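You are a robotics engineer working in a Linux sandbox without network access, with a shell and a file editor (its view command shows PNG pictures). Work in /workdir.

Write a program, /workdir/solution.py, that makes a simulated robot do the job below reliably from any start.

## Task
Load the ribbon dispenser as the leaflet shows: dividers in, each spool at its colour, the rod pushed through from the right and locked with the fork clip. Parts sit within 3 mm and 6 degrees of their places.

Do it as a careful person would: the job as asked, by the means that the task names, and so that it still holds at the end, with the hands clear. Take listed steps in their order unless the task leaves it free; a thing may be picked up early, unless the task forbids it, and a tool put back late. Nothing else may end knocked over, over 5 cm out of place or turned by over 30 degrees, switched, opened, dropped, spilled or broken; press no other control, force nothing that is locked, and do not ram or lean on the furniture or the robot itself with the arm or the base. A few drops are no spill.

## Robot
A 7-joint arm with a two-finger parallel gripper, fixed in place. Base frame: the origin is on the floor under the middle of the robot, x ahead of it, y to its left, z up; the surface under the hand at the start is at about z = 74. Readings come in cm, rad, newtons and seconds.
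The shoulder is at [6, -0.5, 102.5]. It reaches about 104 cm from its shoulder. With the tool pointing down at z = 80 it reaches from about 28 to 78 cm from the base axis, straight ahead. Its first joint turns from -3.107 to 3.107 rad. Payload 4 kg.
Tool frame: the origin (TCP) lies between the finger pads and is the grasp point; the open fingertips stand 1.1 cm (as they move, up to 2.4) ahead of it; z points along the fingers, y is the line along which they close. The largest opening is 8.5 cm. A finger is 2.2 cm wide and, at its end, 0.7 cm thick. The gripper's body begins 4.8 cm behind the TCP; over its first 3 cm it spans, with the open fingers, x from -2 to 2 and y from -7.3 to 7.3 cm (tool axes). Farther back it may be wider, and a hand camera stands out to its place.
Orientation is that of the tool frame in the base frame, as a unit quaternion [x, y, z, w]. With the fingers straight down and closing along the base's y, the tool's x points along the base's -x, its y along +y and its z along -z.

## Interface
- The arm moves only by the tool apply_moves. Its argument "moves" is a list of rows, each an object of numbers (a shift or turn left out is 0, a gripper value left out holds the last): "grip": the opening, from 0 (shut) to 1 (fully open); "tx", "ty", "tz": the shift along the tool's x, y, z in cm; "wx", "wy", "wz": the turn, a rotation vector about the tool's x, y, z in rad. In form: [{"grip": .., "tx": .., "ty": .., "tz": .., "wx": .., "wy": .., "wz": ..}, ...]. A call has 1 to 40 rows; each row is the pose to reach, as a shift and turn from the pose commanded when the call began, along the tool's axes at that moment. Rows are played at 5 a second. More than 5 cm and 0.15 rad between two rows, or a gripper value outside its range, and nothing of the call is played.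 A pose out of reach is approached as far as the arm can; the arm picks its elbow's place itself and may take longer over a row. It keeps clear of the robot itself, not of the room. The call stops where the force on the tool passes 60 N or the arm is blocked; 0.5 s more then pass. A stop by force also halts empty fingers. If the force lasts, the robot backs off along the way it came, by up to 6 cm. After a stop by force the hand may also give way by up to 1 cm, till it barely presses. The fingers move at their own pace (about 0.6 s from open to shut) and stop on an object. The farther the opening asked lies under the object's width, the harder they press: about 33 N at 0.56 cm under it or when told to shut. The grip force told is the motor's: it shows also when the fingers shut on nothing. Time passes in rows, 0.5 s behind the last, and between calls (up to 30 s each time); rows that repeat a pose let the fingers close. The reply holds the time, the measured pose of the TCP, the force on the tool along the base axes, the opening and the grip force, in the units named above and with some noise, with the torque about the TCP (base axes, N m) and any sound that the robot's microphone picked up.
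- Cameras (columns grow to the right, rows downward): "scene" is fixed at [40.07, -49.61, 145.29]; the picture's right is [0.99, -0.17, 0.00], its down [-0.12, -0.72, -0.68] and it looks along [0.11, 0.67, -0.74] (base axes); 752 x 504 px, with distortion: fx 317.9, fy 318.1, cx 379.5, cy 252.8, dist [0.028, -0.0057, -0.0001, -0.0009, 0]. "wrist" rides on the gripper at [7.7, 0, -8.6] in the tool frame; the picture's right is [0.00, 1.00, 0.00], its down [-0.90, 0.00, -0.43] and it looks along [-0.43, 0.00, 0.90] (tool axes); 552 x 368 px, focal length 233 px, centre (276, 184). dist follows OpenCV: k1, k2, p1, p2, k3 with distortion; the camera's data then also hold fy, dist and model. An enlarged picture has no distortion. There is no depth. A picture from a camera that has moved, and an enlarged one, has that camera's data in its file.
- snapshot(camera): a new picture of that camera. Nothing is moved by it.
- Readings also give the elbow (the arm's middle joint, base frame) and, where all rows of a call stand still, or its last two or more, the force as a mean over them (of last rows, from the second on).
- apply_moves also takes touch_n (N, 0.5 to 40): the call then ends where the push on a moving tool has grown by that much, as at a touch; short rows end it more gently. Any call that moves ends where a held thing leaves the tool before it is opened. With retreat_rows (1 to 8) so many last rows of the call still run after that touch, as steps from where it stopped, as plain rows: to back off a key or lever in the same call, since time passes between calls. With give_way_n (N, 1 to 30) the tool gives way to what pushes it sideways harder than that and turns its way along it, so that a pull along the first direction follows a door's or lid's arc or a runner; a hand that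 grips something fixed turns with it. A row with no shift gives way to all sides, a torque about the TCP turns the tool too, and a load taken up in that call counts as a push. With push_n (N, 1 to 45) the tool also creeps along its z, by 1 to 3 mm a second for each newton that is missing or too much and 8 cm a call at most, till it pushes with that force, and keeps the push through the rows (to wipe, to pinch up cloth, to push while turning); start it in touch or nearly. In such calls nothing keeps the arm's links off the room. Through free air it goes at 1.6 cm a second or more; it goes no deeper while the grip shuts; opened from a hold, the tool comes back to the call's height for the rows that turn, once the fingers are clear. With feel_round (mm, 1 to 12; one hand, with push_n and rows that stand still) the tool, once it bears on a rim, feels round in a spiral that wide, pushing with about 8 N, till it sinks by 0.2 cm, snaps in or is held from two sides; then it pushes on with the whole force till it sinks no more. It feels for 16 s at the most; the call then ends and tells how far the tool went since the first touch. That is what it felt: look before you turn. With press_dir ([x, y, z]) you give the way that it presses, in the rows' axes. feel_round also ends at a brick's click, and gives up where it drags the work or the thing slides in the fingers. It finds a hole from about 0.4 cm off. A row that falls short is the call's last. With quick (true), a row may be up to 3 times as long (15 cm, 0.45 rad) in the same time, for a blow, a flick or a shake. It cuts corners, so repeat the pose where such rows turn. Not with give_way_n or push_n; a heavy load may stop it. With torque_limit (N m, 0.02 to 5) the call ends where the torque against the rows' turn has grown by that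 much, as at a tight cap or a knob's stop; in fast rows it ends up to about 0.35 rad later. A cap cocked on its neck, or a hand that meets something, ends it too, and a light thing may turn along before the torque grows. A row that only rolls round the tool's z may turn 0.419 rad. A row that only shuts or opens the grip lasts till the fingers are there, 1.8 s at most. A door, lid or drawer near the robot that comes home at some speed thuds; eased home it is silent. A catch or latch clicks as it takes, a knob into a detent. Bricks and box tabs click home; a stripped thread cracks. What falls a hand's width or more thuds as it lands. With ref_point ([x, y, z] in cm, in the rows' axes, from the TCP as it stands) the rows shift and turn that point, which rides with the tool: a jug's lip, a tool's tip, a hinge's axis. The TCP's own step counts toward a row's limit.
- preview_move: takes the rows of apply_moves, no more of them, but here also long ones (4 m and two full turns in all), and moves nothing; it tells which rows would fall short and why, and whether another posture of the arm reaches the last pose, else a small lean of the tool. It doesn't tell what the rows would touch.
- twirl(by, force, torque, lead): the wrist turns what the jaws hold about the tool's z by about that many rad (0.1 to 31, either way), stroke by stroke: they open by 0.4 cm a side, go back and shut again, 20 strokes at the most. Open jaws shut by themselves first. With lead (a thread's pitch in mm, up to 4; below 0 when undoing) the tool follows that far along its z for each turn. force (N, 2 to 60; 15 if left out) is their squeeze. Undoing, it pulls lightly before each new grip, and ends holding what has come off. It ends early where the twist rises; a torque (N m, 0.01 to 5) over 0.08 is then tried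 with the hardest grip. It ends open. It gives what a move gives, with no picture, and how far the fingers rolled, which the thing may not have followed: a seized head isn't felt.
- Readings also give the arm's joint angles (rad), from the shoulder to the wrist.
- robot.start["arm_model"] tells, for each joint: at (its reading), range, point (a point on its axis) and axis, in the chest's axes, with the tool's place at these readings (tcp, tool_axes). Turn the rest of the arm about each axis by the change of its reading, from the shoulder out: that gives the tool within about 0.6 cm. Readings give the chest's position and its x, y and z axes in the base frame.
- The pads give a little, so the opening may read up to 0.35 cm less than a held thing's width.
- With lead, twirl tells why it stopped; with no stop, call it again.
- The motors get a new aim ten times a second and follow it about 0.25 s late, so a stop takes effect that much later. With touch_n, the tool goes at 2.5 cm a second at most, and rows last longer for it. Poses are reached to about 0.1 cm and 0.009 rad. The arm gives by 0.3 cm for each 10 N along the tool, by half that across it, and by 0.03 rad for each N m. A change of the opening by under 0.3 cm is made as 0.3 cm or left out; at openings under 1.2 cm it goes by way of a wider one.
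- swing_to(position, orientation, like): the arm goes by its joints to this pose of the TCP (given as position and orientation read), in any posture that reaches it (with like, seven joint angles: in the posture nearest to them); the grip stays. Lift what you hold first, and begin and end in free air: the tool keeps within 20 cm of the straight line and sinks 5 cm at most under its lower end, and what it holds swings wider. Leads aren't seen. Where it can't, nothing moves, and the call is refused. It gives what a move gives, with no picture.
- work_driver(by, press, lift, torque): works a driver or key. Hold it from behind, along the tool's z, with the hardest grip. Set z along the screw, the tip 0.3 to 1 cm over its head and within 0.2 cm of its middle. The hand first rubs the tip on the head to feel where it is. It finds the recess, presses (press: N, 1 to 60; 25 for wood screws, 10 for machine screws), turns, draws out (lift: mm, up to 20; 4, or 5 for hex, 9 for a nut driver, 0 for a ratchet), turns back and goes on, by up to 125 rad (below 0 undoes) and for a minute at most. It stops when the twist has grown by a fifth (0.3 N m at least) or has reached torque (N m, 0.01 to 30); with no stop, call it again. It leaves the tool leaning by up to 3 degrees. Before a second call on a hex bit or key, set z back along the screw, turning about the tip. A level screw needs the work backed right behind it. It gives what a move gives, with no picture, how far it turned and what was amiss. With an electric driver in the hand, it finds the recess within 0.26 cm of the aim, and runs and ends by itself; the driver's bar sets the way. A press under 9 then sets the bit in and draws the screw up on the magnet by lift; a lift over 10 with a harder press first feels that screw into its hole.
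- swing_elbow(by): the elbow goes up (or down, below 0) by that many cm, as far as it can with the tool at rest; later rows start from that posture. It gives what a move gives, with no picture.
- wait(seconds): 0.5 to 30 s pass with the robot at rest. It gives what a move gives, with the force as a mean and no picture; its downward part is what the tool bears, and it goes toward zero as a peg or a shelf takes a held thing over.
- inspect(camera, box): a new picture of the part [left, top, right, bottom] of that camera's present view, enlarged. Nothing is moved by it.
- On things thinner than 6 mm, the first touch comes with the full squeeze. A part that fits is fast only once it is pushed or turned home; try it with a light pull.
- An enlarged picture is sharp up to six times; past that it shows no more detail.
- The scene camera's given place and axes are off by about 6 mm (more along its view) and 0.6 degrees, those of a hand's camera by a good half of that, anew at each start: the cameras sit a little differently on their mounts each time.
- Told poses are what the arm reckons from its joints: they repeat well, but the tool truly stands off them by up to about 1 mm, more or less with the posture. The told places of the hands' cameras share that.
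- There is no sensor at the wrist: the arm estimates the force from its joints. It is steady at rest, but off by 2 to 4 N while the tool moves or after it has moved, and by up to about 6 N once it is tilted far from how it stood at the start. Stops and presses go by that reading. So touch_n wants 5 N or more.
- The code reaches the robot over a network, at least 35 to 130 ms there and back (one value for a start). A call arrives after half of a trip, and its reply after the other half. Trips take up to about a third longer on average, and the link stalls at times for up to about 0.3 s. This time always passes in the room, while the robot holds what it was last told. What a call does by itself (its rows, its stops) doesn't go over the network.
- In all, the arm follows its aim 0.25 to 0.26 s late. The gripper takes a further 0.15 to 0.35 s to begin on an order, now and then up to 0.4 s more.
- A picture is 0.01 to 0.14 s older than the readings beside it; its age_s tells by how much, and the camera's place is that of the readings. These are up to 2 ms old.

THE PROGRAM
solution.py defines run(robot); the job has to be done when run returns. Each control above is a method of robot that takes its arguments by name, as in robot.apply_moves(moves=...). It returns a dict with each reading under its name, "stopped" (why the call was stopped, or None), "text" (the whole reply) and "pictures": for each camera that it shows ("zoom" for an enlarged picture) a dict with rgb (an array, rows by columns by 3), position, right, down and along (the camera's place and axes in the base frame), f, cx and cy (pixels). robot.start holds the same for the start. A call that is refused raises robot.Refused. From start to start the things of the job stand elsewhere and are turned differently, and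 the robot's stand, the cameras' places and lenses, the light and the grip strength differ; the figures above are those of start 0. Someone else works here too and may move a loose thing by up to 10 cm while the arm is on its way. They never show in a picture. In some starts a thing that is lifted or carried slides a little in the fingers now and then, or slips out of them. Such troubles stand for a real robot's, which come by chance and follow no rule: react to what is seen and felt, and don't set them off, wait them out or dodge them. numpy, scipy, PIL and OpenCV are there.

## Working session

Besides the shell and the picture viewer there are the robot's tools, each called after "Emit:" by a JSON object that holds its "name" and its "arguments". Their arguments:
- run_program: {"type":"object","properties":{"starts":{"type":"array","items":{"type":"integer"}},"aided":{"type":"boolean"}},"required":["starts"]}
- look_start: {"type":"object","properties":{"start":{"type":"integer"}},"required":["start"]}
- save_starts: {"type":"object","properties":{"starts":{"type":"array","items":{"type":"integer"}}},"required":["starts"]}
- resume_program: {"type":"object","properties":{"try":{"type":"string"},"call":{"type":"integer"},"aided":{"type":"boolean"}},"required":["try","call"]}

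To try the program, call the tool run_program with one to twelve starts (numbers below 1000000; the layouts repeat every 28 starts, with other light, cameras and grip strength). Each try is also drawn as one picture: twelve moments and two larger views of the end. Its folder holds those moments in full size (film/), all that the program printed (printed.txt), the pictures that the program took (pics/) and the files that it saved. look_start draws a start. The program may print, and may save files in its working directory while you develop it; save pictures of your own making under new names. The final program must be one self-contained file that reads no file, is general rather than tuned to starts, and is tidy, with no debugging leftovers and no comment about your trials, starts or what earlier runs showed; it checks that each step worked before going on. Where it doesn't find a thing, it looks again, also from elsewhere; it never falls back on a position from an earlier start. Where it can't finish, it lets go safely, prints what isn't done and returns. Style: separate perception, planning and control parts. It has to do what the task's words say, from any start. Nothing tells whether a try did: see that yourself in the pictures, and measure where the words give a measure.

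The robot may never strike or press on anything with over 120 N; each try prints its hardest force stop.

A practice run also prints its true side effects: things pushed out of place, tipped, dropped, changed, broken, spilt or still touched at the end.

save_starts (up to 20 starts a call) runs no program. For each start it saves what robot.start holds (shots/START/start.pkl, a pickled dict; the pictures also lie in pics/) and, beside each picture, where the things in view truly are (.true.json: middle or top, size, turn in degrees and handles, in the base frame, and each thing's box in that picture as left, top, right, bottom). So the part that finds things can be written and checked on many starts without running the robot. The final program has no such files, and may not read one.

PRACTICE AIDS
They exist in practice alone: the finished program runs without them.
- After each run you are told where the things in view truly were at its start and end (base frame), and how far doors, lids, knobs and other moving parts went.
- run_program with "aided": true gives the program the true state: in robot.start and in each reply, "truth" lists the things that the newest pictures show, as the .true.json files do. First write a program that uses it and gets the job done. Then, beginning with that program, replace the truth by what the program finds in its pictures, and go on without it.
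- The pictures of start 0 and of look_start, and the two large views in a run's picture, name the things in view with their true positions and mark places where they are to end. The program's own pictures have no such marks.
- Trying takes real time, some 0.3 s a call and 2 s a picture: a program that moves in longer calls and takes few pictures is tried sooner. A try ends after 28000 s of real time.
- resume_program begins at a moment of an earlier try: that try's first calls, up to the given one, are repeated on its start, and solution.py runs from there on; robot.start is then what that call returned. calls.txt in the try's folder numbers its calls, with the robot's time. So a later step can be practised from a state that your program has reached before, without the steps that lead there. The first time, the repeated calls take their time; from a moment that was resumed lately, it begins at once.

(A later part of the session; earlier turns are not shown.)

```bash
cd /workdir; ls -la . src dev; wc src/*; cat src/0_head.py src/a_geometry.py src/b_shapes.py
```

```text
.:
total 100
drwxr-xr-x  8 agent agent  4096 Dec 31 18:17 .
drwxr-xr-x 22 root  root   4096 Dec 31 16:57 ..
-rw-r--r--  1 agent agent 34721 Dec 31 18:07 all.txt
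drwxr-xr-x  2 agent agent  4096 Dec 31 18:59 dev
-rw-r--r--  1 agent agent   732 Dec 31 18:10 mont.py
drwxr-xr-x  2 agent agent  4096 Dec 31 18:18 pics
drwxr-xr-x 21 agent agent  4096 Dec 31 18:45 runs
drwxr-xr-x 30 agent agent  4096 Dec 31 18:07 shots
-rw-r--r--  1 agent agent 22000 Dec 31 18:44 solution.py
drwxr-xr-x  2 agent agent  4096 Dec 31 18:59 src
drwxr-xr-x  3 agent agent  4096 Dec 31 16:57 start0

dev:
total 156
drwxr-xr-x 2 agent agent 4096 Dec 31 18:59 .
drwxr-xr-x 8 agent agent 4096 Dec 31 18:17 ..
-rw-r--r-- 1 agent agent  256 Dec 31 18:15 P1.npy
-rw-r--r-- 1 agent agent 1167 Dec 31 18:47 an5.py
-rw-r--r-- 1 agent agent  914 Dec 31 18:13 ba.py
-rw-r--r-- 1 agent agent 2113 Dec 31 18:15 ba2.py
-rw-r--r-- 1 agent agent 8045 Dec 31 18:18 dims.py
-rw-r--r-- 1 agent agent 2416 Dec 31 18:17 dims2.py
-rw-r--r-- 1 agent agent  708 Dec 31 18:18 dims3.py
-rw-r--r-- 1 agent agent 5543 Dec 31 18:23 dims4.py
-rw-r--r-- 1 agent agent 5618 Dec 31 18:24 dims5.py
-rw-r--r-- 1 agent agent 2165 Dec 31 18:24 dims6.py
-rw-r--r-- 1 agent agent 1516 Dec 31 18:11 e2.py
-rw-r--r-- 1 agent agent  709 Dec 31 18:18 e3.py
-rw-r--r-- 1 agent agent 1349 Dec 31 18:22 e4.py
-rw-r--r-- 1 agent agent 2692 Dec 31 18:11 explib.py
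-rw-r--r-- 1 agent agent 1797 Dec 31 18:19 hand.py
-rw-r--r-- 1 agent agent 1995 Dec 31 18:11 kin.py
-rw-r--r-- 1 agent agent 1939 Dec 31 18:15 meas.py
-rw-r--r-- 1 agent agent 1956 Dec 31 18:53 off.py
-rw-r--r-- 1 agent agent  299 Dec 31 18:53 p1.py
-rw-r--r-- 1 agent agent 1008 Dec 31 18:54 p2.py
-rw-r--r-- 1 agent agent  659 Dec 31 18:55 p3.py
-rw-r--r-- 1 agent agent  565 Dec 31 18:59 p4.py
-rw-r--r-- 1 agent agent  356 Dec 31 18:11 t1.py
-rw-r--r-- 1 agent agent  734 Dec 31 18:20 t2.py
-rw-r--r-- 1 agent agent 1356 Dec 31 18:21 t3.py
-rw-r--r-- 1 agent agent  605 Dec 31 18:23 t4.py
-rw-r--r-- 1 agent agent 2561 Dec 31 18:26 t5.py
-rw-r--r-- 1 agent agent  893 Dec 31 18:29 x1.py
-rw-r--r-- 1 agent agent 1373 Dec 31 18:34 x2.py
-rw-r--r-- 1 agent agent  977 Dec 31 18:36 x3.py
-rw-r--r-- 1 agent agent 1205 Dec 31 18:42 x4.py
-rw-r--r-- 1 agent agent 4142 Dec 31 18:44 x5.py
-rw-r--r-- 1 agent agent 3093 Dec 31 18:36 xlib.py

src:
total 92
drwxr-xr-x 2 agent agent  4096 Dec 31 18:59 .
drwxr-xr-x 8 agent agent  4096 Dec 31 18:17 ..
-rw-r--r-- 1 agent agent   197 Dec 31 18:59 0_head.py
-rw-r--r-- 1 agent agent  7888 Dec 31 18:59 a_geometry.py
-rw-r--r-- 1 agent agent  7956 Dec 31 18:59 b_shapes.py
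-rw-r--r-- 1 agent agent  6376 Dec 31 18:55 c_views.py
-rw-r--r-- 1 agent agent  8799 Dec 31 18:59 d_fit.py
-rw-r--r-- 1 agent agent 11461 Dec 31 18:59 e_find.py
-rw-r--r-- 1 agent agent  4522 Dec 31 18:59 f_scene.py
-rw-r--r-- 1 agent agent 14264 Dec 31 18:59 g_plan.py
-rw-r--r-- 1 agent agent  4316 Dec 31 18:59 h_arm.py
   10    25   197 src/0_head.py
  200   928  7888 src/a_geometry.py
  175  1141  7956 src/b_shapes.py
  139   783  6376 src/c_views.py
  169  1081  8799 src/d_fit.py
  219  1395 11461 src/e_find.py
  112   551  4522 src/f_scene.py
  301  1995 14264 src/g_plan.py
   93   465  4316 src/h_arm.py
 1418  8364 65779 total
import re
from dataclasses import dataclass
from functools import cached_property, lru_cache

import cv2
import numpy as np
from scipy import ndimage
from scipy.spatial.transform import Rotation


# --------------------------------------------------------------------------
# Geometry: poses are 4 x 4 matrices, lengths are in cm
# --------------------------------------------------------------------------

EX, EY, EZ = np.eye(3)


def unit(v):
    v = np.asarray(v, float)
    return v / np.maximum(np.linalg.norm(v, axis=-1, keepdims=True), 1e-12)


def pose(R=None, t=(0, 0, 0)):
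    T = np.eye(4)
    if R is not None:
        T[:3, :3] = R
    T[:3, 3] = t
    return T


def shift(x=0.0, y=0.0, z=0.0):
    return pose(None, (x, y, z))


def turn(axis, degrees):
    return pose(Rotation.from_rotvec(np.radians(degrees) * unit(axis)).as_matrix())


def nudge(v):
    """The pose of a shift (first three numbers) and a rotation vector."""
    return pose(Rotation.from_rotvec(v[3:]).as_matrix(), v[:3])


def difference(T):
    """The inverse of nudge."""
    return np.r_[T[:3, 3], Rotation.from_matrix(T[:3, :3]).as_rotvec()]


def inv(T):
    return pose(T[:3, :3].T, -T[:3, :3].T @ T[:3, 3])


def place(T, points):
    return np.asarray(points, float) @ T[:3, :3].T + T[:3, 3]


def moved(T, by):
    """The pose shifted along the base axes."""
    return pose(T[:3, :3], T[:3, 3] + by)


def raised(T, by):
    return moved(T, by * EZ)


def angle_between(a, b):
    return float(np.degrees(np.arccos(np.clip(unit(a) @ unit(b), -1, 1))))


def heading(v):
    return float(np.degrees(np.arctan2(v[1], v[0])))


class Solid:
    """A convex solid spanned by two rings of corners, painted in one tone."""

    def __init__(self, lower, upper, tone, rounded=False):
        lower, upper = np.asarray(lower, float), np.asarray(upper, float)
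        self.tone = tone
        self.corners = np.vstack([lower, upper])
        self.middle = self.corners.mean(0)
        self.radius = np.linalg.norm(self.corners - self.middle, axis=1).max()
        n = len(lower)
        nxt, prv = np.roll(np.arange(n), -1), np.roll(np.arange(n), 1)
        cap = unit(np.cross(lower[1] - lower[0], lower[2] - lower[1]))
        sides = unit(np.cross(lower[nxt] - lower, upper - lower))
        normals = np.vstack([sides, cap, cap])
        anchors = np.vstack([lower, lower[0], upper[0]])
        normals *= np.sign(np.sum(normals * (anchors - self.middle), 1))[:, None]
        self.normals, self.offsets = normals, np.sum(normals * anchors, 1)
        self.edges = []
        for i in range(n):
            self.edges += [(lower[i], lower[nxt[i]], normals[i], normals[n], True),
                           (upper[i], upper[nxt[i]], normals[i], normals[n + 1], True),
                           (lower[i], upper[i], normals[i], normals[prv[i]], not rounded)]
        self.faces = [np.array([lower[i], lower[nxt[i]], upper[nxt[i]], upper[i]])
                      for i in range(n)] + [lower, upper]

    def depth(self, points):
        """How far the points lie outside (below 0: inside)."""
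        return (points @ self.normals.T - self.offsets).max(1)

    def blocks(self, points, eye):
        """Which of the points does the solid hide from the eye?"""
        hidden = np.zeros(len(points), bool)
        ray = eye - points
        near = np.linalg.norm(np.cross(unit(ray), self.middle - points), axis=1) < self.radius
        if near.any():
            gap = self.offsets - points[near] @ self.normals.T
            rate = ray[near] @ self.normals.T
            t = gap / np.where(np.abs(rate) < 1e-9, 1e-9, rate)
            enter = np.where(rate < -1e-9, t, 0.0).max(1)
            leave = np.where(rate >= -1e-9, t, 1.0).min(1)
            hidden[near] = enter < leave
        return hidden


def _lift(outline, axis, at):
    return np.insert(np.asarray(outline, float), axis, at, axis=1)


def prism(outline, axis, lo, hi, tone):
    return Solid(_lift(outline, axis, lo), _lift(outline, axis, hi), tone)


def box(x0, x1, y0, y1, z0, z1, tone):
    return prism([(x0, y0), (x1, y0), (x1, y1), (x0, y1)], 2, z0, z1, tone)


def circle(radius, centre=(0, 0), n=32):
    a = 2 * np.pi * (np.arange(n) + 0.5) / n
    return np.asarray(centre) + radius * np.c_[np.cos(a), np.sin(a)]


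def cone(axis, lo, hi, r_lo, r_hi, tone, n=32):
    return Solid(_lift(circle(r_lo, n=n), axis, lo), _lift(circle(r_hi, n=n), axis, hi),
                 tone, rounded=True)


def ring(axis, at, facing, centre, radius):
    """A circle drawn on a face: the edge of a dot or of a hole."""
    points = _lift(circle(radius, centre, 16), axis, at)
    normal = np.eye(3)[axis] * facing
    return [(a, b, normal, normal, True) for a, b in zip(points, np.roll(points, -1, 0))]


def mirrored(outline):
    """An outline completed by its mirror image in the first coordinate."""
    return list(outline) + [(-a, b) for a, b in reversed(outline)]


class Shape:
    """Solids and drawn lines, with points spread along their edges and faces."""

    def __init__(self, solids, lines=(), step=0.25):
        self.solids = solids
        self.corners = np.vstack([s.corners for s in solids])
        self.low, self.high = self.corners.min(0), self.corners.max(0)
        self.middle = (self.low + self.high) / 2
        self.radius = np.linalg.norm(self.corners - self.middle, axis=1).max()
        self._sample_edges(lines, step)
        self._sample_faces(max(2 * step, 0.4))
        self.cloud = np.vstack([self.point[self.convex], self.skin])

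    def _sample_edges(self, lines, step):
        rows = []
        groups = [(s.edges, s.tone) for s in self.solids] + [(lines, "line")]
        for edges, tone in groups:
            for a, b, n1, n2, sharp in edges:
                length = np.linalg.norm(b - a)
                count = int(round(length / step)) or int(length > 0.3 * step)
                rows += [(a + (b - a) * (k + 0.5) / count, (b - a) / length, n1, n2, sharp, tone)
                         for k in range(count)]
        point, along, n1, n2, sharp, tone = (np.array(c) for c in zip(*rows))
        plus, minus = unit(n1 + n2), unit(n1 - n2)
        outer, left, right = (self.depth(point + 0.02 * d) < 0 for d in (plus, minus, -minus))
        drawn = tone == "line"
        convex = ~outer & ~left & ~right
        concave = sharp & outer & (left != right)
        keep = convex | concave | drawn
        away = np.where(concave[:, None], np.where(left[:, None], -minus, minus), plus)
        self.point, self.along, self.n1, self.n2 = point[keep], along[keep], n1[keep], n2[keep]
        self.sharp, self.tone, self.away = sharp[keep], tone[keep], away[keep]
        self.convex = (convex & ~drawn)[keep]

    def _sample_faces(self, step):
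        rng = np.random.default_rng(0)
        points, normals, tones = [], [], []
        for solid in self.solids:
            for face, normal in zip(solid.faces, solid.normals):
                for b, c in zip(face[1:-1], face[2:]):
                    area = np.linalg.norm(np.cross(b - face[0], c - face[0])) / 2
                    weights = rng.dirichlet([1, 1, 1], int(area / step ** 2 + rng.random()))
                    points += list(weights @ np.array([face[0], b, c]))
                    normals += [normal] * len(weights)
                    tones += [solid.tone] * len(weights)
        points, normals = np.array(points), np.array(normals)
        keep = self.depth(points + 0.02 * normals) > 0
        self.skin, self.skin_normal, self.skin_tone = points[keep], normals[keep], np.array(tones)[keep]

    def depth(self, points):
        return np.min([s.depth(points) for s in self.solids], axis=0)

    def nearest(self, points, limit):
        """About how near the nearest of the points comes, if that is under the limit."""
        points = points[np.all((points > self.low - limit) & (points < self.high + limit), axis=1)]
        return min(self.depth(points).min(), limit) if len(points) else limit

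    def blocks(self, points, eye):
        return np.any([s.blocks(points, eye) for s in self.solids], axis=0)


# --------------------------------------------------------------------------
# The things of the job and the hand, as shapes
#
# Every shape has z up and y along the rod's line. The dispenser's origin is
# on the table under its middle dot, and its y points from the end that takes
# the rod (the leaflet's right) to the end with the guide for the clip.
# --------------------------------------------------------------------------

TABLE_Z = 74.0
COLOURS = ("red", "yellow", "green", "blue", "pink")
PITCH = 2.825
FLOOR_Z, HOLE_Z, WALL_TOP, GUIDE_TOP, SIDE_TOP = 1.45, 4.0, 5.8, 4.0, 2.94
WALL_IN, WALL_OUT, GUIDE_IN = 6.865, 7.645, 8.2
BAY_Y = [PITCH * k for k in (2, 1, 0, -1, -2)]
SLOT_Y = [PITCH * k for k in (1.5, 0.5, -0.5, -1.5)]
RACK_Y = [4.5 * k for k in (-2, -1, 0, 1, 2)]
REST_FLOOR, ROD_REST_Z = 0.57, 2.45
DIVIDER_TOP, SPOOL_SEAT_Z, SPOOL_REST_Z = 5.32, 3.95, 3.05
SPOOL_RADIUS, SPOOL_HALF = 2.465, 1.11
KNOB_RADIUS, KNOB_LENGTH, ROD_LENGTH = 1.18, 2.5, 17.5
CLIP_HEAD, CLIP_BLADE, CLIP_Y = 1.6, 4.68, 7.9


def dispenser_shape():
    wall = mirrored([(3.38, FLOOR_Z), (3.38, SIDE_TOP), (1.39, WALL_TOP)])
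    block = mirrored([(1.17, FLOOR_Z), (1.17, 2.64), (1.1, SIDE_TOP)])
    solids = [box(-4.49, 4.49, -9.8, 10.3, 0.3, 0.89, "grey"),
              box(-3.38, 3.38, -WALL_OUT, 8.92, 0.89, FLOOR_Z, "white")]
    lines = []
    for s in (-1, 1):
        solids += [prism(wall, 1, s * WALL_IN, s * WALL_OUT, "white"),
                   box(s * 2.985, s * 3.38, -WALL_IN, WALL_IN, FLOOR_Z, SIDE_TOP, "white"),
                   box(s * 0.875, s * 2.085, GUIDE_IN, 8.59, FLOOR_Z, GUIDE_TOP, "white"),
                   box(s * 1.55, s * 2.085, WALL_OUT, GUIDE_IN, FLOOR_Z, GUIDE_TOP - 0.1, "white")]
        solids += [prism([(y + a, b) for a, b in block], 0, s * 2.59, s * 2.985, "white")
                   for y in BAY_Y]
        lines += ring(1, s * WALL_OUT, s, (0, HOLE_Z), 0.58)
        lines += ring(1, s * WALL_IN, -s, (0, HOLE_Z), 0.58)
    for y in BAY_Y:
        lines += ring(2, FLOOR_Z + 0.02, 1, (0, y), 0.74)
        lines += ring(2, 0.91, 1, (-3.965, y), 0.47)
        lines += ring(0, -3.4, -1, (y, 2.165), 0.57)
    return Shape(solids, lines, step=0.3)


def divider_shape():
    foot = mirrored([(2.68, 0), (2.9, 0.25), (2.9, 1.44), (1.18, 3.32)])
    solids = [prism(foot, 1, -0.185, 0.185, "black"),
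              box(-1.18, 1.18, -0.185, 0.185, 3.32, DIVIDER_TOP, "black")]
    lines = [e for s in (-1, 1) for e in ring(1, s * 0.185, s, (0, 2.52), 0.67)]
    return Shape(solids, lines, step=0.12)


def spool_shape(colour):
    solids = [cone(1, -0.935, 0.935, 2.355, 2.355, colour)]
    lines = []
    for s in (-1, 1):
        solids.append(cone(1, s * 0.935, s * SPOOL_HALF, SPOOL_RADIUS, SPOOL_RADIUS, "mixed"))
        for radius in (0.635, 1.1, 1.885):
            lines += ring(1, s * SPOOL_HALF, s, (0, 0), radius)
    return Shape(solids, lines, step=0.25)


def rod_shape():
    knob = [(-KNOB_LENGTH, 1.03), (-2.35, KNOB_RADIUS), (-0.15, KNOB_RADIUS), (0, 1.03)]
    shaft = [(0, 0.5), (14.87, 0.5), (15.34, 0.285), (16.12, 0.285)]
    point = [(16.12, 0.5), (16.44, 0.5), (ROD_LENGTH, 0.13)]
    return Shape([cone(1, a, b, ra, rb, tone, n=20)
                  for profile, tone in ((knob, "black"), (shaft, "metal"), (point, "metal"))
                  for (a, ra), (b, rb) in zip(profile, profile[1:])], step=0.18)


def clip_shape():
    prong = [(0.365, -1.83), (1.47, -1.83), (1.47, -4.4), (1.28, -CLIP_BLADE),
             (0.645, -CLIP_BLADE), (0.365, -4.2)]
    solids = [box(-1.47, 1.47, -0.58, 0.58, 0, CLIP_HEAD, "orange"),
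              box(-1.47, 1.47, -0.21, 0.21, -1.83, 0, "orange")]
    solids += [prism([(s * a, b) for a, b in prong], 1, -0.21, 0.21, "orange") for s in (-1, 1)]
    return Shape(solids, step=0.15)


def rack_shape():
    ends = [-11.17] + [y + s * 0.31 for y in RACK_Y for s in (-1, 1)] + [11.17]
    return Shape([box(-3.57, 3.57, -11.17, 11.17, 0, REST_FLOOR, "grey")]
                 + [box(-2.48, 2.48, a, b, REST_FLOOR, 1.72, "grey")
                    for a, b in zip(ends[::2], ends[1::2])], step=0.4)


def spool_rest_shape():
    return Shape([box(-2.58, 2.58, -13.5, 13.5, 0, REST_FLOOR, "grey")]
                 + [box(s * 1.84, s * 2.58, -13.5, 13.5, REST_FLOOR, 1.18, "grey")
                    for s in (-1, 1)], step=0.4)


def rod_rest_shape():
    solids = [box(-1.97, 1.97, -7.47, 7.47, 0, REST_FLOOR, "grey")]
    for s in (-1, 1):
        solids.append(box(-0.55, 0.55, s * 5.75, s * 7.1, REST_FLOOR, ROD_REST_Z - 0.5, "grey"))
        solids += [box(t * 0.55, t * 1.97, s * 5.75, s * 7.1, REST_FLOOR, 2.78, "grey")
                   for t in (-1, 1)]
    return Shape(solids, step=0.4)


def finger_reach(width):
    """How far the fingertips stand ahead of the TCP at this opening."""
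    return float(np.sqrt(5.75 ** 2 - (width / 2 - 0.57) ** 2)) - 3.33


def link(a, b, half_thickness, half_width):
    along = unit(np.subtract(b, a)) * half_thickness
    across = np.array([-along[1], along[0]])
    a, b = a - along, b + along
    return prism([a + across, b + across, b - across, a - across], 0, -half_width, half_width, "hand")


def finger_solids(width):
    tip, h = finger_reach(width), width / 2
    solids = []
    for s in (-1, 1):
        pad = mirrored([(0.8, tip), (1.09, tip - 0.3), (1.09, tip - 3.75)])
        back = [(s * (h + a), tip - b) for a, b in ((0.65, 0.6), (1.2, 1.0), (1.4, 3.75), (0.65, 3.75))]
        knuckle, elbow = (s * (h + 0.75), tip - 4.45), (s * (h + 2.55), tip - 5.0)
        solids += [prism(pad, 1, s * h, s * (h + 0.65), "hand"), prism(back, 0, -0.8, 0.8, "hand"),
                   link((s * 1.32, -7.75), knuckle, 0.6, 1.95), link(knuckle, elbow, 0.65, 1.35),
                   link(elbow, (s * (5.6 + h / 7), -6.3 - h / 2), 0.7, 1.35)]
    return solids + [box(-2.6, 2.6, -3.8, 3.8, -10, -6.4, "hand")]


@lru_cache(maxsize=None)
def _hand_shapes(width):
    body = [cone(2, -13, -8.2, 4.2, 3.8, "hand", n=12), cone(2, -31, -13, 4.8, 4.7, "hand", n=12),
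            box(3.0, 9.7, -1.8, 1.8, -12.2, -8.2, "hand"), box(-7.3, -3.0, -1.8, 1.8, -13, -8, "hand"),
            box(3.0, 7.5, -4.7, 4.7, -16.5, -13.5, "hand")]
    return Shape(finger_solids(width), step=0.3), Shape(body, step=1.0)


def fingers_shape(width):
    return _hand_shapes(round(min(max(width, 0.0), 8.5), 1))[0]


def hand_body_shape():
    return _hand_shapes(8.5)[1]


def pads_shape(width):
    """The edges of the two pads that the hand's camera sees sharply."""
    tip, h = finger_reach(width), width / 2 - 0.025 - 0.006 * (width - 5)
    corner = tip - 0.24
    lines = []
    for s in (-1, 1):
        ends = [((-1.08, s * h, tip - 0.8), (-1.08, s * h, tip - 3.2)),
                ((1.08, s * h, tip - 0.8), (1.08, s * h, tip - 3.2)),
                ((-0.5, s * h, tip + 0.09), (0.5, s * h, tip + 0.09)),
                ((1.08, s * (h + 0.15), corner), (1.08, s * (h + 0.55), corner)),
                ((1.08, s * (h + 0.645), corner - 0.3), (1.08, s * (h + 0.645), corner - 0.8))]
        lines += [(np.array(a), np.array(b), EX, EX, True) for a, b in ends]
    return Shape([box(-1, 1, -1, 1, -31, -30, "hand")], lines, step=0.08)


def clearance(shape, T, placed, limit=1.0):
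    """About how far a placed shape keeps from the table and from the others, up to a limit."""
    points = place(T, shape.cloud)
    gaps = [points[:, 2].min() - TABLE_Z, limit]
    for other, U in placed:
        if np.linalg.norm(place(T, shape.middle) - place(U, other.middle)) < shape.radius + other.radius + limit:
            gaps += [other.nearest(place(inv(U), points), limit),
                     shape.nearest(place(inv(T) @ U, other.cloud), limit)]
    return float(min(gaps))


DISPENSER, DIVIDER, ROD, CLIP = dispenser_shape(), divider_shape(), rod_shape(), clip_shape()
RACK, SPOOL_REST, ROD_REST = rack_shape(), spool_rest_shape(), rod_rest_shape()
SPOOLS = {colour: spool_shape(colour) for colour in COLOURS}
```

```bash
cd /workdir; cat src/c_views.py src/d_fit.py
```

```text
# --------------------------------------------------------------------------
# Perception, part 1: pictures of the hand's camera and the tones in them
# --------------------------------------------------------------------------

CAMERA_MOUNT = pose(np.array([[0, 1, 0], [-0.9023, 0, -0.4311], [-0.4311, 0, 0.9023]]).T,
                    (7.7, 0, -8.6))
WOOD_RGB = np.array([190, 150, 95]) / 255
# tone: (hue from, hue to, saturation from, saturation to), under a light that shows WOOD_RGB
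CHROMA = {"red": (-9, 10, 0.5, 2), "orange": (11, 38, 0.48, 2), "yellow": (41, 66, 0.54, 2),
          "green": (85, 165, 0.3, 2), "blue": (195, 250, 0.4, 2), "pink": (-50, -3, 0.2, 0.6),
          "wood": (22, 52, 0.31, 0.68)}


def ramp(x, zero, one):
    return np.clip((x - zero) / (one - zero), 0, 1)


def wood_gains(rgb):
    """Channel gains that give the table, which fills most of the picture, its usual colour."""
    pixels = cv2.blur(rgb[:220], (5, 5)).reshape(-1, 3) / 255
    red, green, blue = pixels.T
    woody = (red > 0.25) & (blue < 0.85 * red) & (blue > 0.2 * red) & (green > 1.08 * blue)
    if woody.mean() < 0.1:
        return np.ones(3)
    unclipped = woody & (red <= max(0.93, np.percentile(red[woody], 10)))
    gains = np.median(WOOD_RGB / WOOD_RGB[1] * green[unclipped, None] / pixels[unclipped], axis=0)
    return gains * WOOD_RGB[1] / np.median(green[woody])


def edge_directions(image, faint):
    """Two layers that tell the direction of the edge at each pixel, whichever side is brighter."""
    gx, gy = (np.atleast_3d(cv2.Sobel(image, cv2.CV_32F, k, 1 - k, scale=1 / 8)) for k in (1, 0))
    xx, yy, xy = (gx * gx).sum(2), (gy * gy).sum(2), (gx * gy).sum(2)
    return np.dstack([xx - yy, 2 * xy]) / (xx + yy + faint ** 2)[..., None]


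class View:
    """One picture, with the places of the camera and of the hand when it was taken."""

    def __init__(self, image, focal, centre, tool, width, mount):
        self.image, self.focal, self.centre = image, focal, np.asarray(centre, float)
        self.tool, self.width, self.camera = tool, width, tool @ mount
        self.size = np.array(image.shape[1::-1])
        self._tones = {}

    @property
    def eye(self):
        return self.camera[:3, 3]

    @property
    def hand(self):
        return fingers_shape(self.width), self.tool

    def project(self, points):
        p = place(inv(self.camera), points)
        return self.centre + self.focal * p[..., :2] / np.maximum(p[..., 2:], 0.1)

    def shows(self, pixels, border=3):
        return np.all((pixels > border) & (pixels < self.size - 1 - border), axis=-1)

    def at_height(self, pixel, z):
        """The point at height z that is seen in this pixel."""
        ray = self.camera[:3, :3] @ np.r_[(pixel - self.centre) / self.focal, 1]
        return self.eye + ray * (z - self.eye[2]) / min(ray[2], -0.05)

    def pixels_per_cm(self, point):
        return self.focal / max(place(inv(self.camera), point)[2], 1.0)

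    def reduced(self, factor):
        if factor > 0.9:
            return self
        image = cv2.resize(self.image, None, fx=factor, fy=factor, interpolation=cv2.INTER_AREA)
        return View(image, self.focal * factor, (self.centre + 0.5) * factor - 0.5,
                    self.tool, self.width, inv(self.tool) @ self.camera)

    @cached_property
    def shades(self):
        """The picture on a scale on which edges count alike in light and in shade."""
        return np.sqrt(cv2.GaussianBlur(self.image, (0, 0), 0.7) + 0.02)

    @cached_property
    def hsv(self):
        return cv2.split(cv2.cvtColor(cv2.GaussianBlur(self.image, (0, 0), 0.7), cv2.COLOR_RGB2HSV))

    @cached_property
    def grain(self):
        return edge_directions(self.shades, 0.025)

    def tone(self, name):
        """How much each pixel looks like this tone, from 0 to 1."""
        if name not in self._tones:
            self._tones[name] = self._likeness(name).astype(np.float32)
        return self._tones[name]

    def _likeness(self, name):
        hue, saturation, value = self.hsv
        if name in CHROMA:
            first, last, least, most = CHROMA[name]
            off = np.abs((hue - (first + last) / 2 + 180) % 360 - 180) - (last - first) / 2
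            like = (ramp(off, 2.5, -2.5) * ramp(saturation, least - 0.05, least + 0.05)
                    * ramp(saturation, most + 0.05, most - 0.05) * ramp(value, 0.1, 0.2))
            if name == "orange":  # redder and richer than wood, which itself grows so in the shade
                warmth = (saturation - 0.5) / 0.1 + (35 - hue) / 4
                return like * ramp(warmth - 3 * ramp(value, 0.72, 0.5), 0.9, 1.7)
            return like * (1 - self.tone("orange")) if name == "wood" else like
        plain = ramp(saturation * ramp(value, 0.05, 0.3), 0.42, 0.3)
        if name == "black":
            return plain * ramp(value, 0.52, 0.34)
        if name == "grey":
            return ramp(saturation, 0.32, 0.22) * ramp(value, 0.1, 0.2) * ramp(value, 0.95, 0.8)
        if name == "white":
            return ramp(saturation, 0.38, 0.28) * ramp(value, 0.45, 0.65)
        return 1 - self.tone("wood")

    def paint(self, shape, T, canvas=None, origin=(0, 0), value=lambda solid: 1):
        """Draw a placed shape's solids, the far ones first."""
        canvas = np.zeros(self.image.shape[:2], np.uint8) if canvas is None else canvas
        eye = place(inv(T), self.eye)
        for solid in sorted(shape.solids, key=lambda s: -abs(s.middle[2] - eye[2])):
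            pixels = np.clip(self.project(place(T, solid.corners)) - origin, -2000, 2000)
            hull = cv2.convexHull(np.round(pixels * 8).astype(np.int32))
            cv2.fillConvexPoly(canvas, hull, value(solid), shift=3)
        return canvas

    def sample(self, layer, pixels):
        pixels = pixels.astype(np.float32)
        return cv2.remap(layer, pixels[..., 0], pixels[..., 1], cv2.INTER_LINEAR,
                         borderMode=cv2.BORDER_REPLICATE)

    def unhidden(self, points, hiders):
        """Which of the points lie in the picture, clear of the hand and the placed shapes?"""
        seen = self.shows(self.project(points))
        for shape, T in [self.hand, *hiders]:
            if seen.any():
                back = inv(T)
                seen[seen] = ~shape.blocks(place(back, points[seen]), place(back, self.eye))
        return seen


# --------------------------------------------------------------------------
# Perception, part 2: fitting a shape's edges to pictures
# --------------------------------------------------------------------------

class Trace:
    """The visible edges of a placed shape in one view, and the steps of shade across them."""

    def __init__(self, view, shape, T, hiders, most=500):
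        self.view = view
        towards = place(inv(T), view.eye) - shape.point
        first, second = (np.sum(n * towards, 1) > 0 for n in (shape.n1, shape.n2))
        outline = (first != second) & shape.convex
        drawn = np.where(shape.sharp, first | second | (~shape.convex & (shape.tone != "line")), outline)
        index = np.flatnonzero(drawn & view.shows(view.project(place(T, shape.point))))
        index = index[np.random.default_rng(0).permutation(len(index))[:2 * most]]
        lifted = place(T, shape.point[index] + 0.04 * shape.away[index])
        index = index[view.unhidden(lifted, [(shape, T), *hiders])][:most]
        self.points, self.outline, self.tone = place(T, shape.point[index]), outline[index], shape.tone[index]
        self.pixels = view.project(self.points)
        along, away = (view.project(place(T, shape.point[index] + 0.01 * d[index])) - self.pixels
                       for d in (shape.along, shape.away))
        self.normal = unit(along)[:, ::-1] * (1, -1)
        self.normal[np.sum(self.normal * away, 1) < 0] *= -1

    def __len__(self):
        return len(self.points)

    def slopes(self, frame):
        """Pixels that each edge moves for a small shift and turn of the shape in this frame."""
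        R = self.view.camera[:3, :3]
        p = (self.points - self.view.eye) @ R
        pull = np.c_[self.normal, -np.sum(self.normal * p[:, :2], 1) / p[:, 2]]
        pull = (pull * self.view.focal / p[:, 2:]) @ R.T @ frame[:3, :3]
        return np.c_[pull, np.cross(place(inv(frame), self.points), pull)]

    def steps(self, reach, count):
        """Offsets and strengths of the clearest steps within reach pixels of each edge."""
        offsets = np.arange(-reach - 3, reach + 4)
        line = self.pixels[:, None] + offsets[:, None] * self.normal[:, None]
        aside = self.normal[:, None, ::-1] * (1, -1)
        shades = sum(self.view.sample(self.view.shades, line + k * aside) for k in (-2, 0, 2)) / 3
        rise = np.linalg.norm(shades[:, 2:] - shades[:, :-2], axis=2)[:, 1:-1]
        before, middle, after = rise[:, :-2], rise[:, 1:-1], rise[:, 2:]
        peak = (middle > before) & (middle >= after) & self.view.shows(line[:, 3:-3], 1)
        where = offsets[3:-3] + (after - before) / np.maximum(4 * middle - 2 * (before + after), 1e-6) * peak
        strength = peak * middle ** 2 / (middle ** 2 + 0.05 ** 2)
        for tone in set(self.tone[self.outline]) - {"mixed", "metal"}:
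            rows = self.outline & (self.tone == tone)
            likeness = self.view.sample(self.view.tone(tone), line[rows])
            strength[rows] *= (0.4 + 0.6 * likeness[:, :-6]) * (1 - 0.25 * likeness[:, 6:])
        best = np.argsort(-strength, axis=1)[:, :count]
        return np.take_along_axis(where, best, 1), np.take_along_axis(strength, best, 1)


def search_steps(slopes, where, strength, reach):
    """The motion, within -1 to 1 on each axis, that lays most edges on steps."""
    rng = np.random.default_rng(0)
    grid, rows = np.arange(-reach, reach + 0.5, 0.5), np.arange(len(slopes))
    size = np.sqrt(np.mean(slopes ** 2, axis=0))
    trials = rng.uniform(-1, 1, (2500, len(size))) * rng.uniform(0.3, 1, (2500, 1)) ** 0.5
    for blur in np.geomspace(max(reach / 8, 1.5), 1.0, 5):
        table = np.max(strength[..., None] * np.exp(-0.5 * ((grid - where[..., None]) / blur) ** 2), axis=1)
        columns = np.clip(np.round((trials @ slopes.T + reach) * 2), 0, len(grid) - 1).astype(int)
        score = table[rows, columns].mean(1) * (1 - 0.04 * np.sum(trials ** 2, 1))
        leaders = trials[np.argsort(-score)[:40]]
        scatter = np.minimum(0.8 * blur / np.maximum(size, 1e-6), 0.25)
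        trials = np.clip(np.repeat(leaders, 25, 0) + rng.normal(size=(1000, len(size))) * scatter, -1, 1)
        trials[::25] = leaders
    return leaders[0] * (size > 0)


def settle_steps(slopes, where, strength, so_far):
    """A robust least squares motion onto the nearest steps, held back by what was known."""
    motion, rows = np.zeros(slopes.shape[1]), np.arange(len(slopes))
    for blur in (2.0, 1.5, 1.2, 1.0, 0.8, 0.8):
        pull = strength * np.exp(-0.5 * ((where - (slopes @ motion)[:, None]) / blur) ** 2)
        best = pull.argmax(1)
        weighted = slopes * pull[rows, best, None] / 4
        motion = np.linalg.solve(weighted.T @ slopes + np.eye(len(motion)),
                                 weighted.T @ where[rows, best] - so_far)
    return motion


def leeway(x, y, z, about_x, about_y, about_z):
    """How far a pose may be off along (cm) and about (degrees) the axes of a frame."""
    return np.r_[x, y, z, np.radians([about_x, about_y, about_z])]


@dataclass
class Fit:
    pose: np.ndarray
    edges: float = 0.0
    tones: float = 0.0
    seen: float = 0.0

    @property
    def quality(self):
        return self.edges * self.tones


def judge(shape, T, views, hiders=()):
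    """How well do the outline and the tones of a placed shape agree with the views?"""
    hits, likeness, areas, whole = [], [], [], 1e-6
    for view in views:
        trace = Trace(view, shape, T, hiders)
        if trace.outline.any():
            where, strength = trace.steps(4, 3)
            blur = max(1.2, 0.04 * view.pixels_per_cm(T[:3, 3]))
            hits += list(np.max(strength * np.exp(-0.5 * (where / blur) ** 2), axis=1)[trace.outline])
        eye = place(inv(T), view.eye)
        area = np.sum(unit(eye - shape.skin) * shape.skin_normal, 1)
        lifted = shape.skin + 0.03 * shape.skin_normal
        front = area > 0
        front[front] = ~shape.blocks(lifted[front], eye)
        whole += area[front].sum()
        front[front] = view.unhidden(place(T, lifted[front]), hiders)
        for tone in set(shape.skin_tone[front]):
            rows = front & (shape.skin_tone == tone)
            likeness += list(view.sample(view.tone(tone), view.project(place(T, shape.skin[rows]))[None])[0])
            areas += list(area[rows])
    if len(hits) < 8 or len(areas) < 3:
        return Fit(T)
    return Fit(T, float(np.mean(hits)), float(np.average(likeness, weights=areas)), sum(areas) / whole)


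def fit_shape(shape, T, views, slack, hiders=(), frame=None):
    """Move a placed shape onto its edges in the views, within a slack about its middle or a frame."""
    frame = T @ shift(*shape.middle) if frame is None else frame
    local, so_far = inv(frame) @ T, np.zeros(6)
    for share in (1.0, 0.3, 0, 0):
        traces = [t for t in (Trace(v, shape, frame @ local, hiders, 250 if share else 500)
                              for v in views) if len(t)]
        if sum(map(len, traces)) < 12:
            return Fit(T)
        slopes = np.vstack([t.slopes(frame) for t in traces]) * slack
        reach = int(np.clip(share * np.percentile(np.linalg.norm(slopes, axis=1), 90) + 3, 5, 70))
        where, strength = map(np.vstack, zip(*(t.steps(reach, 7) for t in traces)))
        if share:
            motion = share * search_steps(share * slopes, where, strength, reach)
        else:
            motion = settle_steps(slopes, where, strength, so_far)
        frame, so_far = frame @ nudge(motion * slack), so_far + motion
    return judge(shape, frame @ local, views, hiders)


def calibrate_mount(mount, dispenser, views, hiders, pad_views):
    """The camera's true place on the hand, from the dispenser seen from several sides and the pads."""
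    slack = np.r_[leeway(0.3, 0.3, 0.3, 0.5, 0.5, 0.5), leeway(0.5, 0.5, 0.1, 0.15, 0.15, 2)]
    so_far = np.zeros(12)
    for reach in (20, 6, 5, 5):
        parts = []
        for view in views + pad_views:
            view.camera = view.tool @ mount
            pads = view in pad_views
            shape, T = (pads_shape(view.width), view.tool) if pads else (DISPENSER, dispenser)
            trace = Trace(view, shape, T, () if pads else hiders)
            if len(trace):
                slopes = np.c_[-trace.slopes(view.camera), trace.slopes(dispenser) * (not pads)] * slack
                parts.append((slopes, *trace.steps(reach, 7)))
        slopes, where, strength = map(np.vstack, zip(*parts))
        if reach > 10:
            motion = search_steps(slopes, where, strength, reach)
        else:
            motion = settle_steps(slopes, where, strength, so_far)
        so_far += motion
        mount, dispenser = mount @ nudge((motion * slack)[:6]), dispenser @ nudge((motion * slack)[6:])
    return mount, dispenser
```

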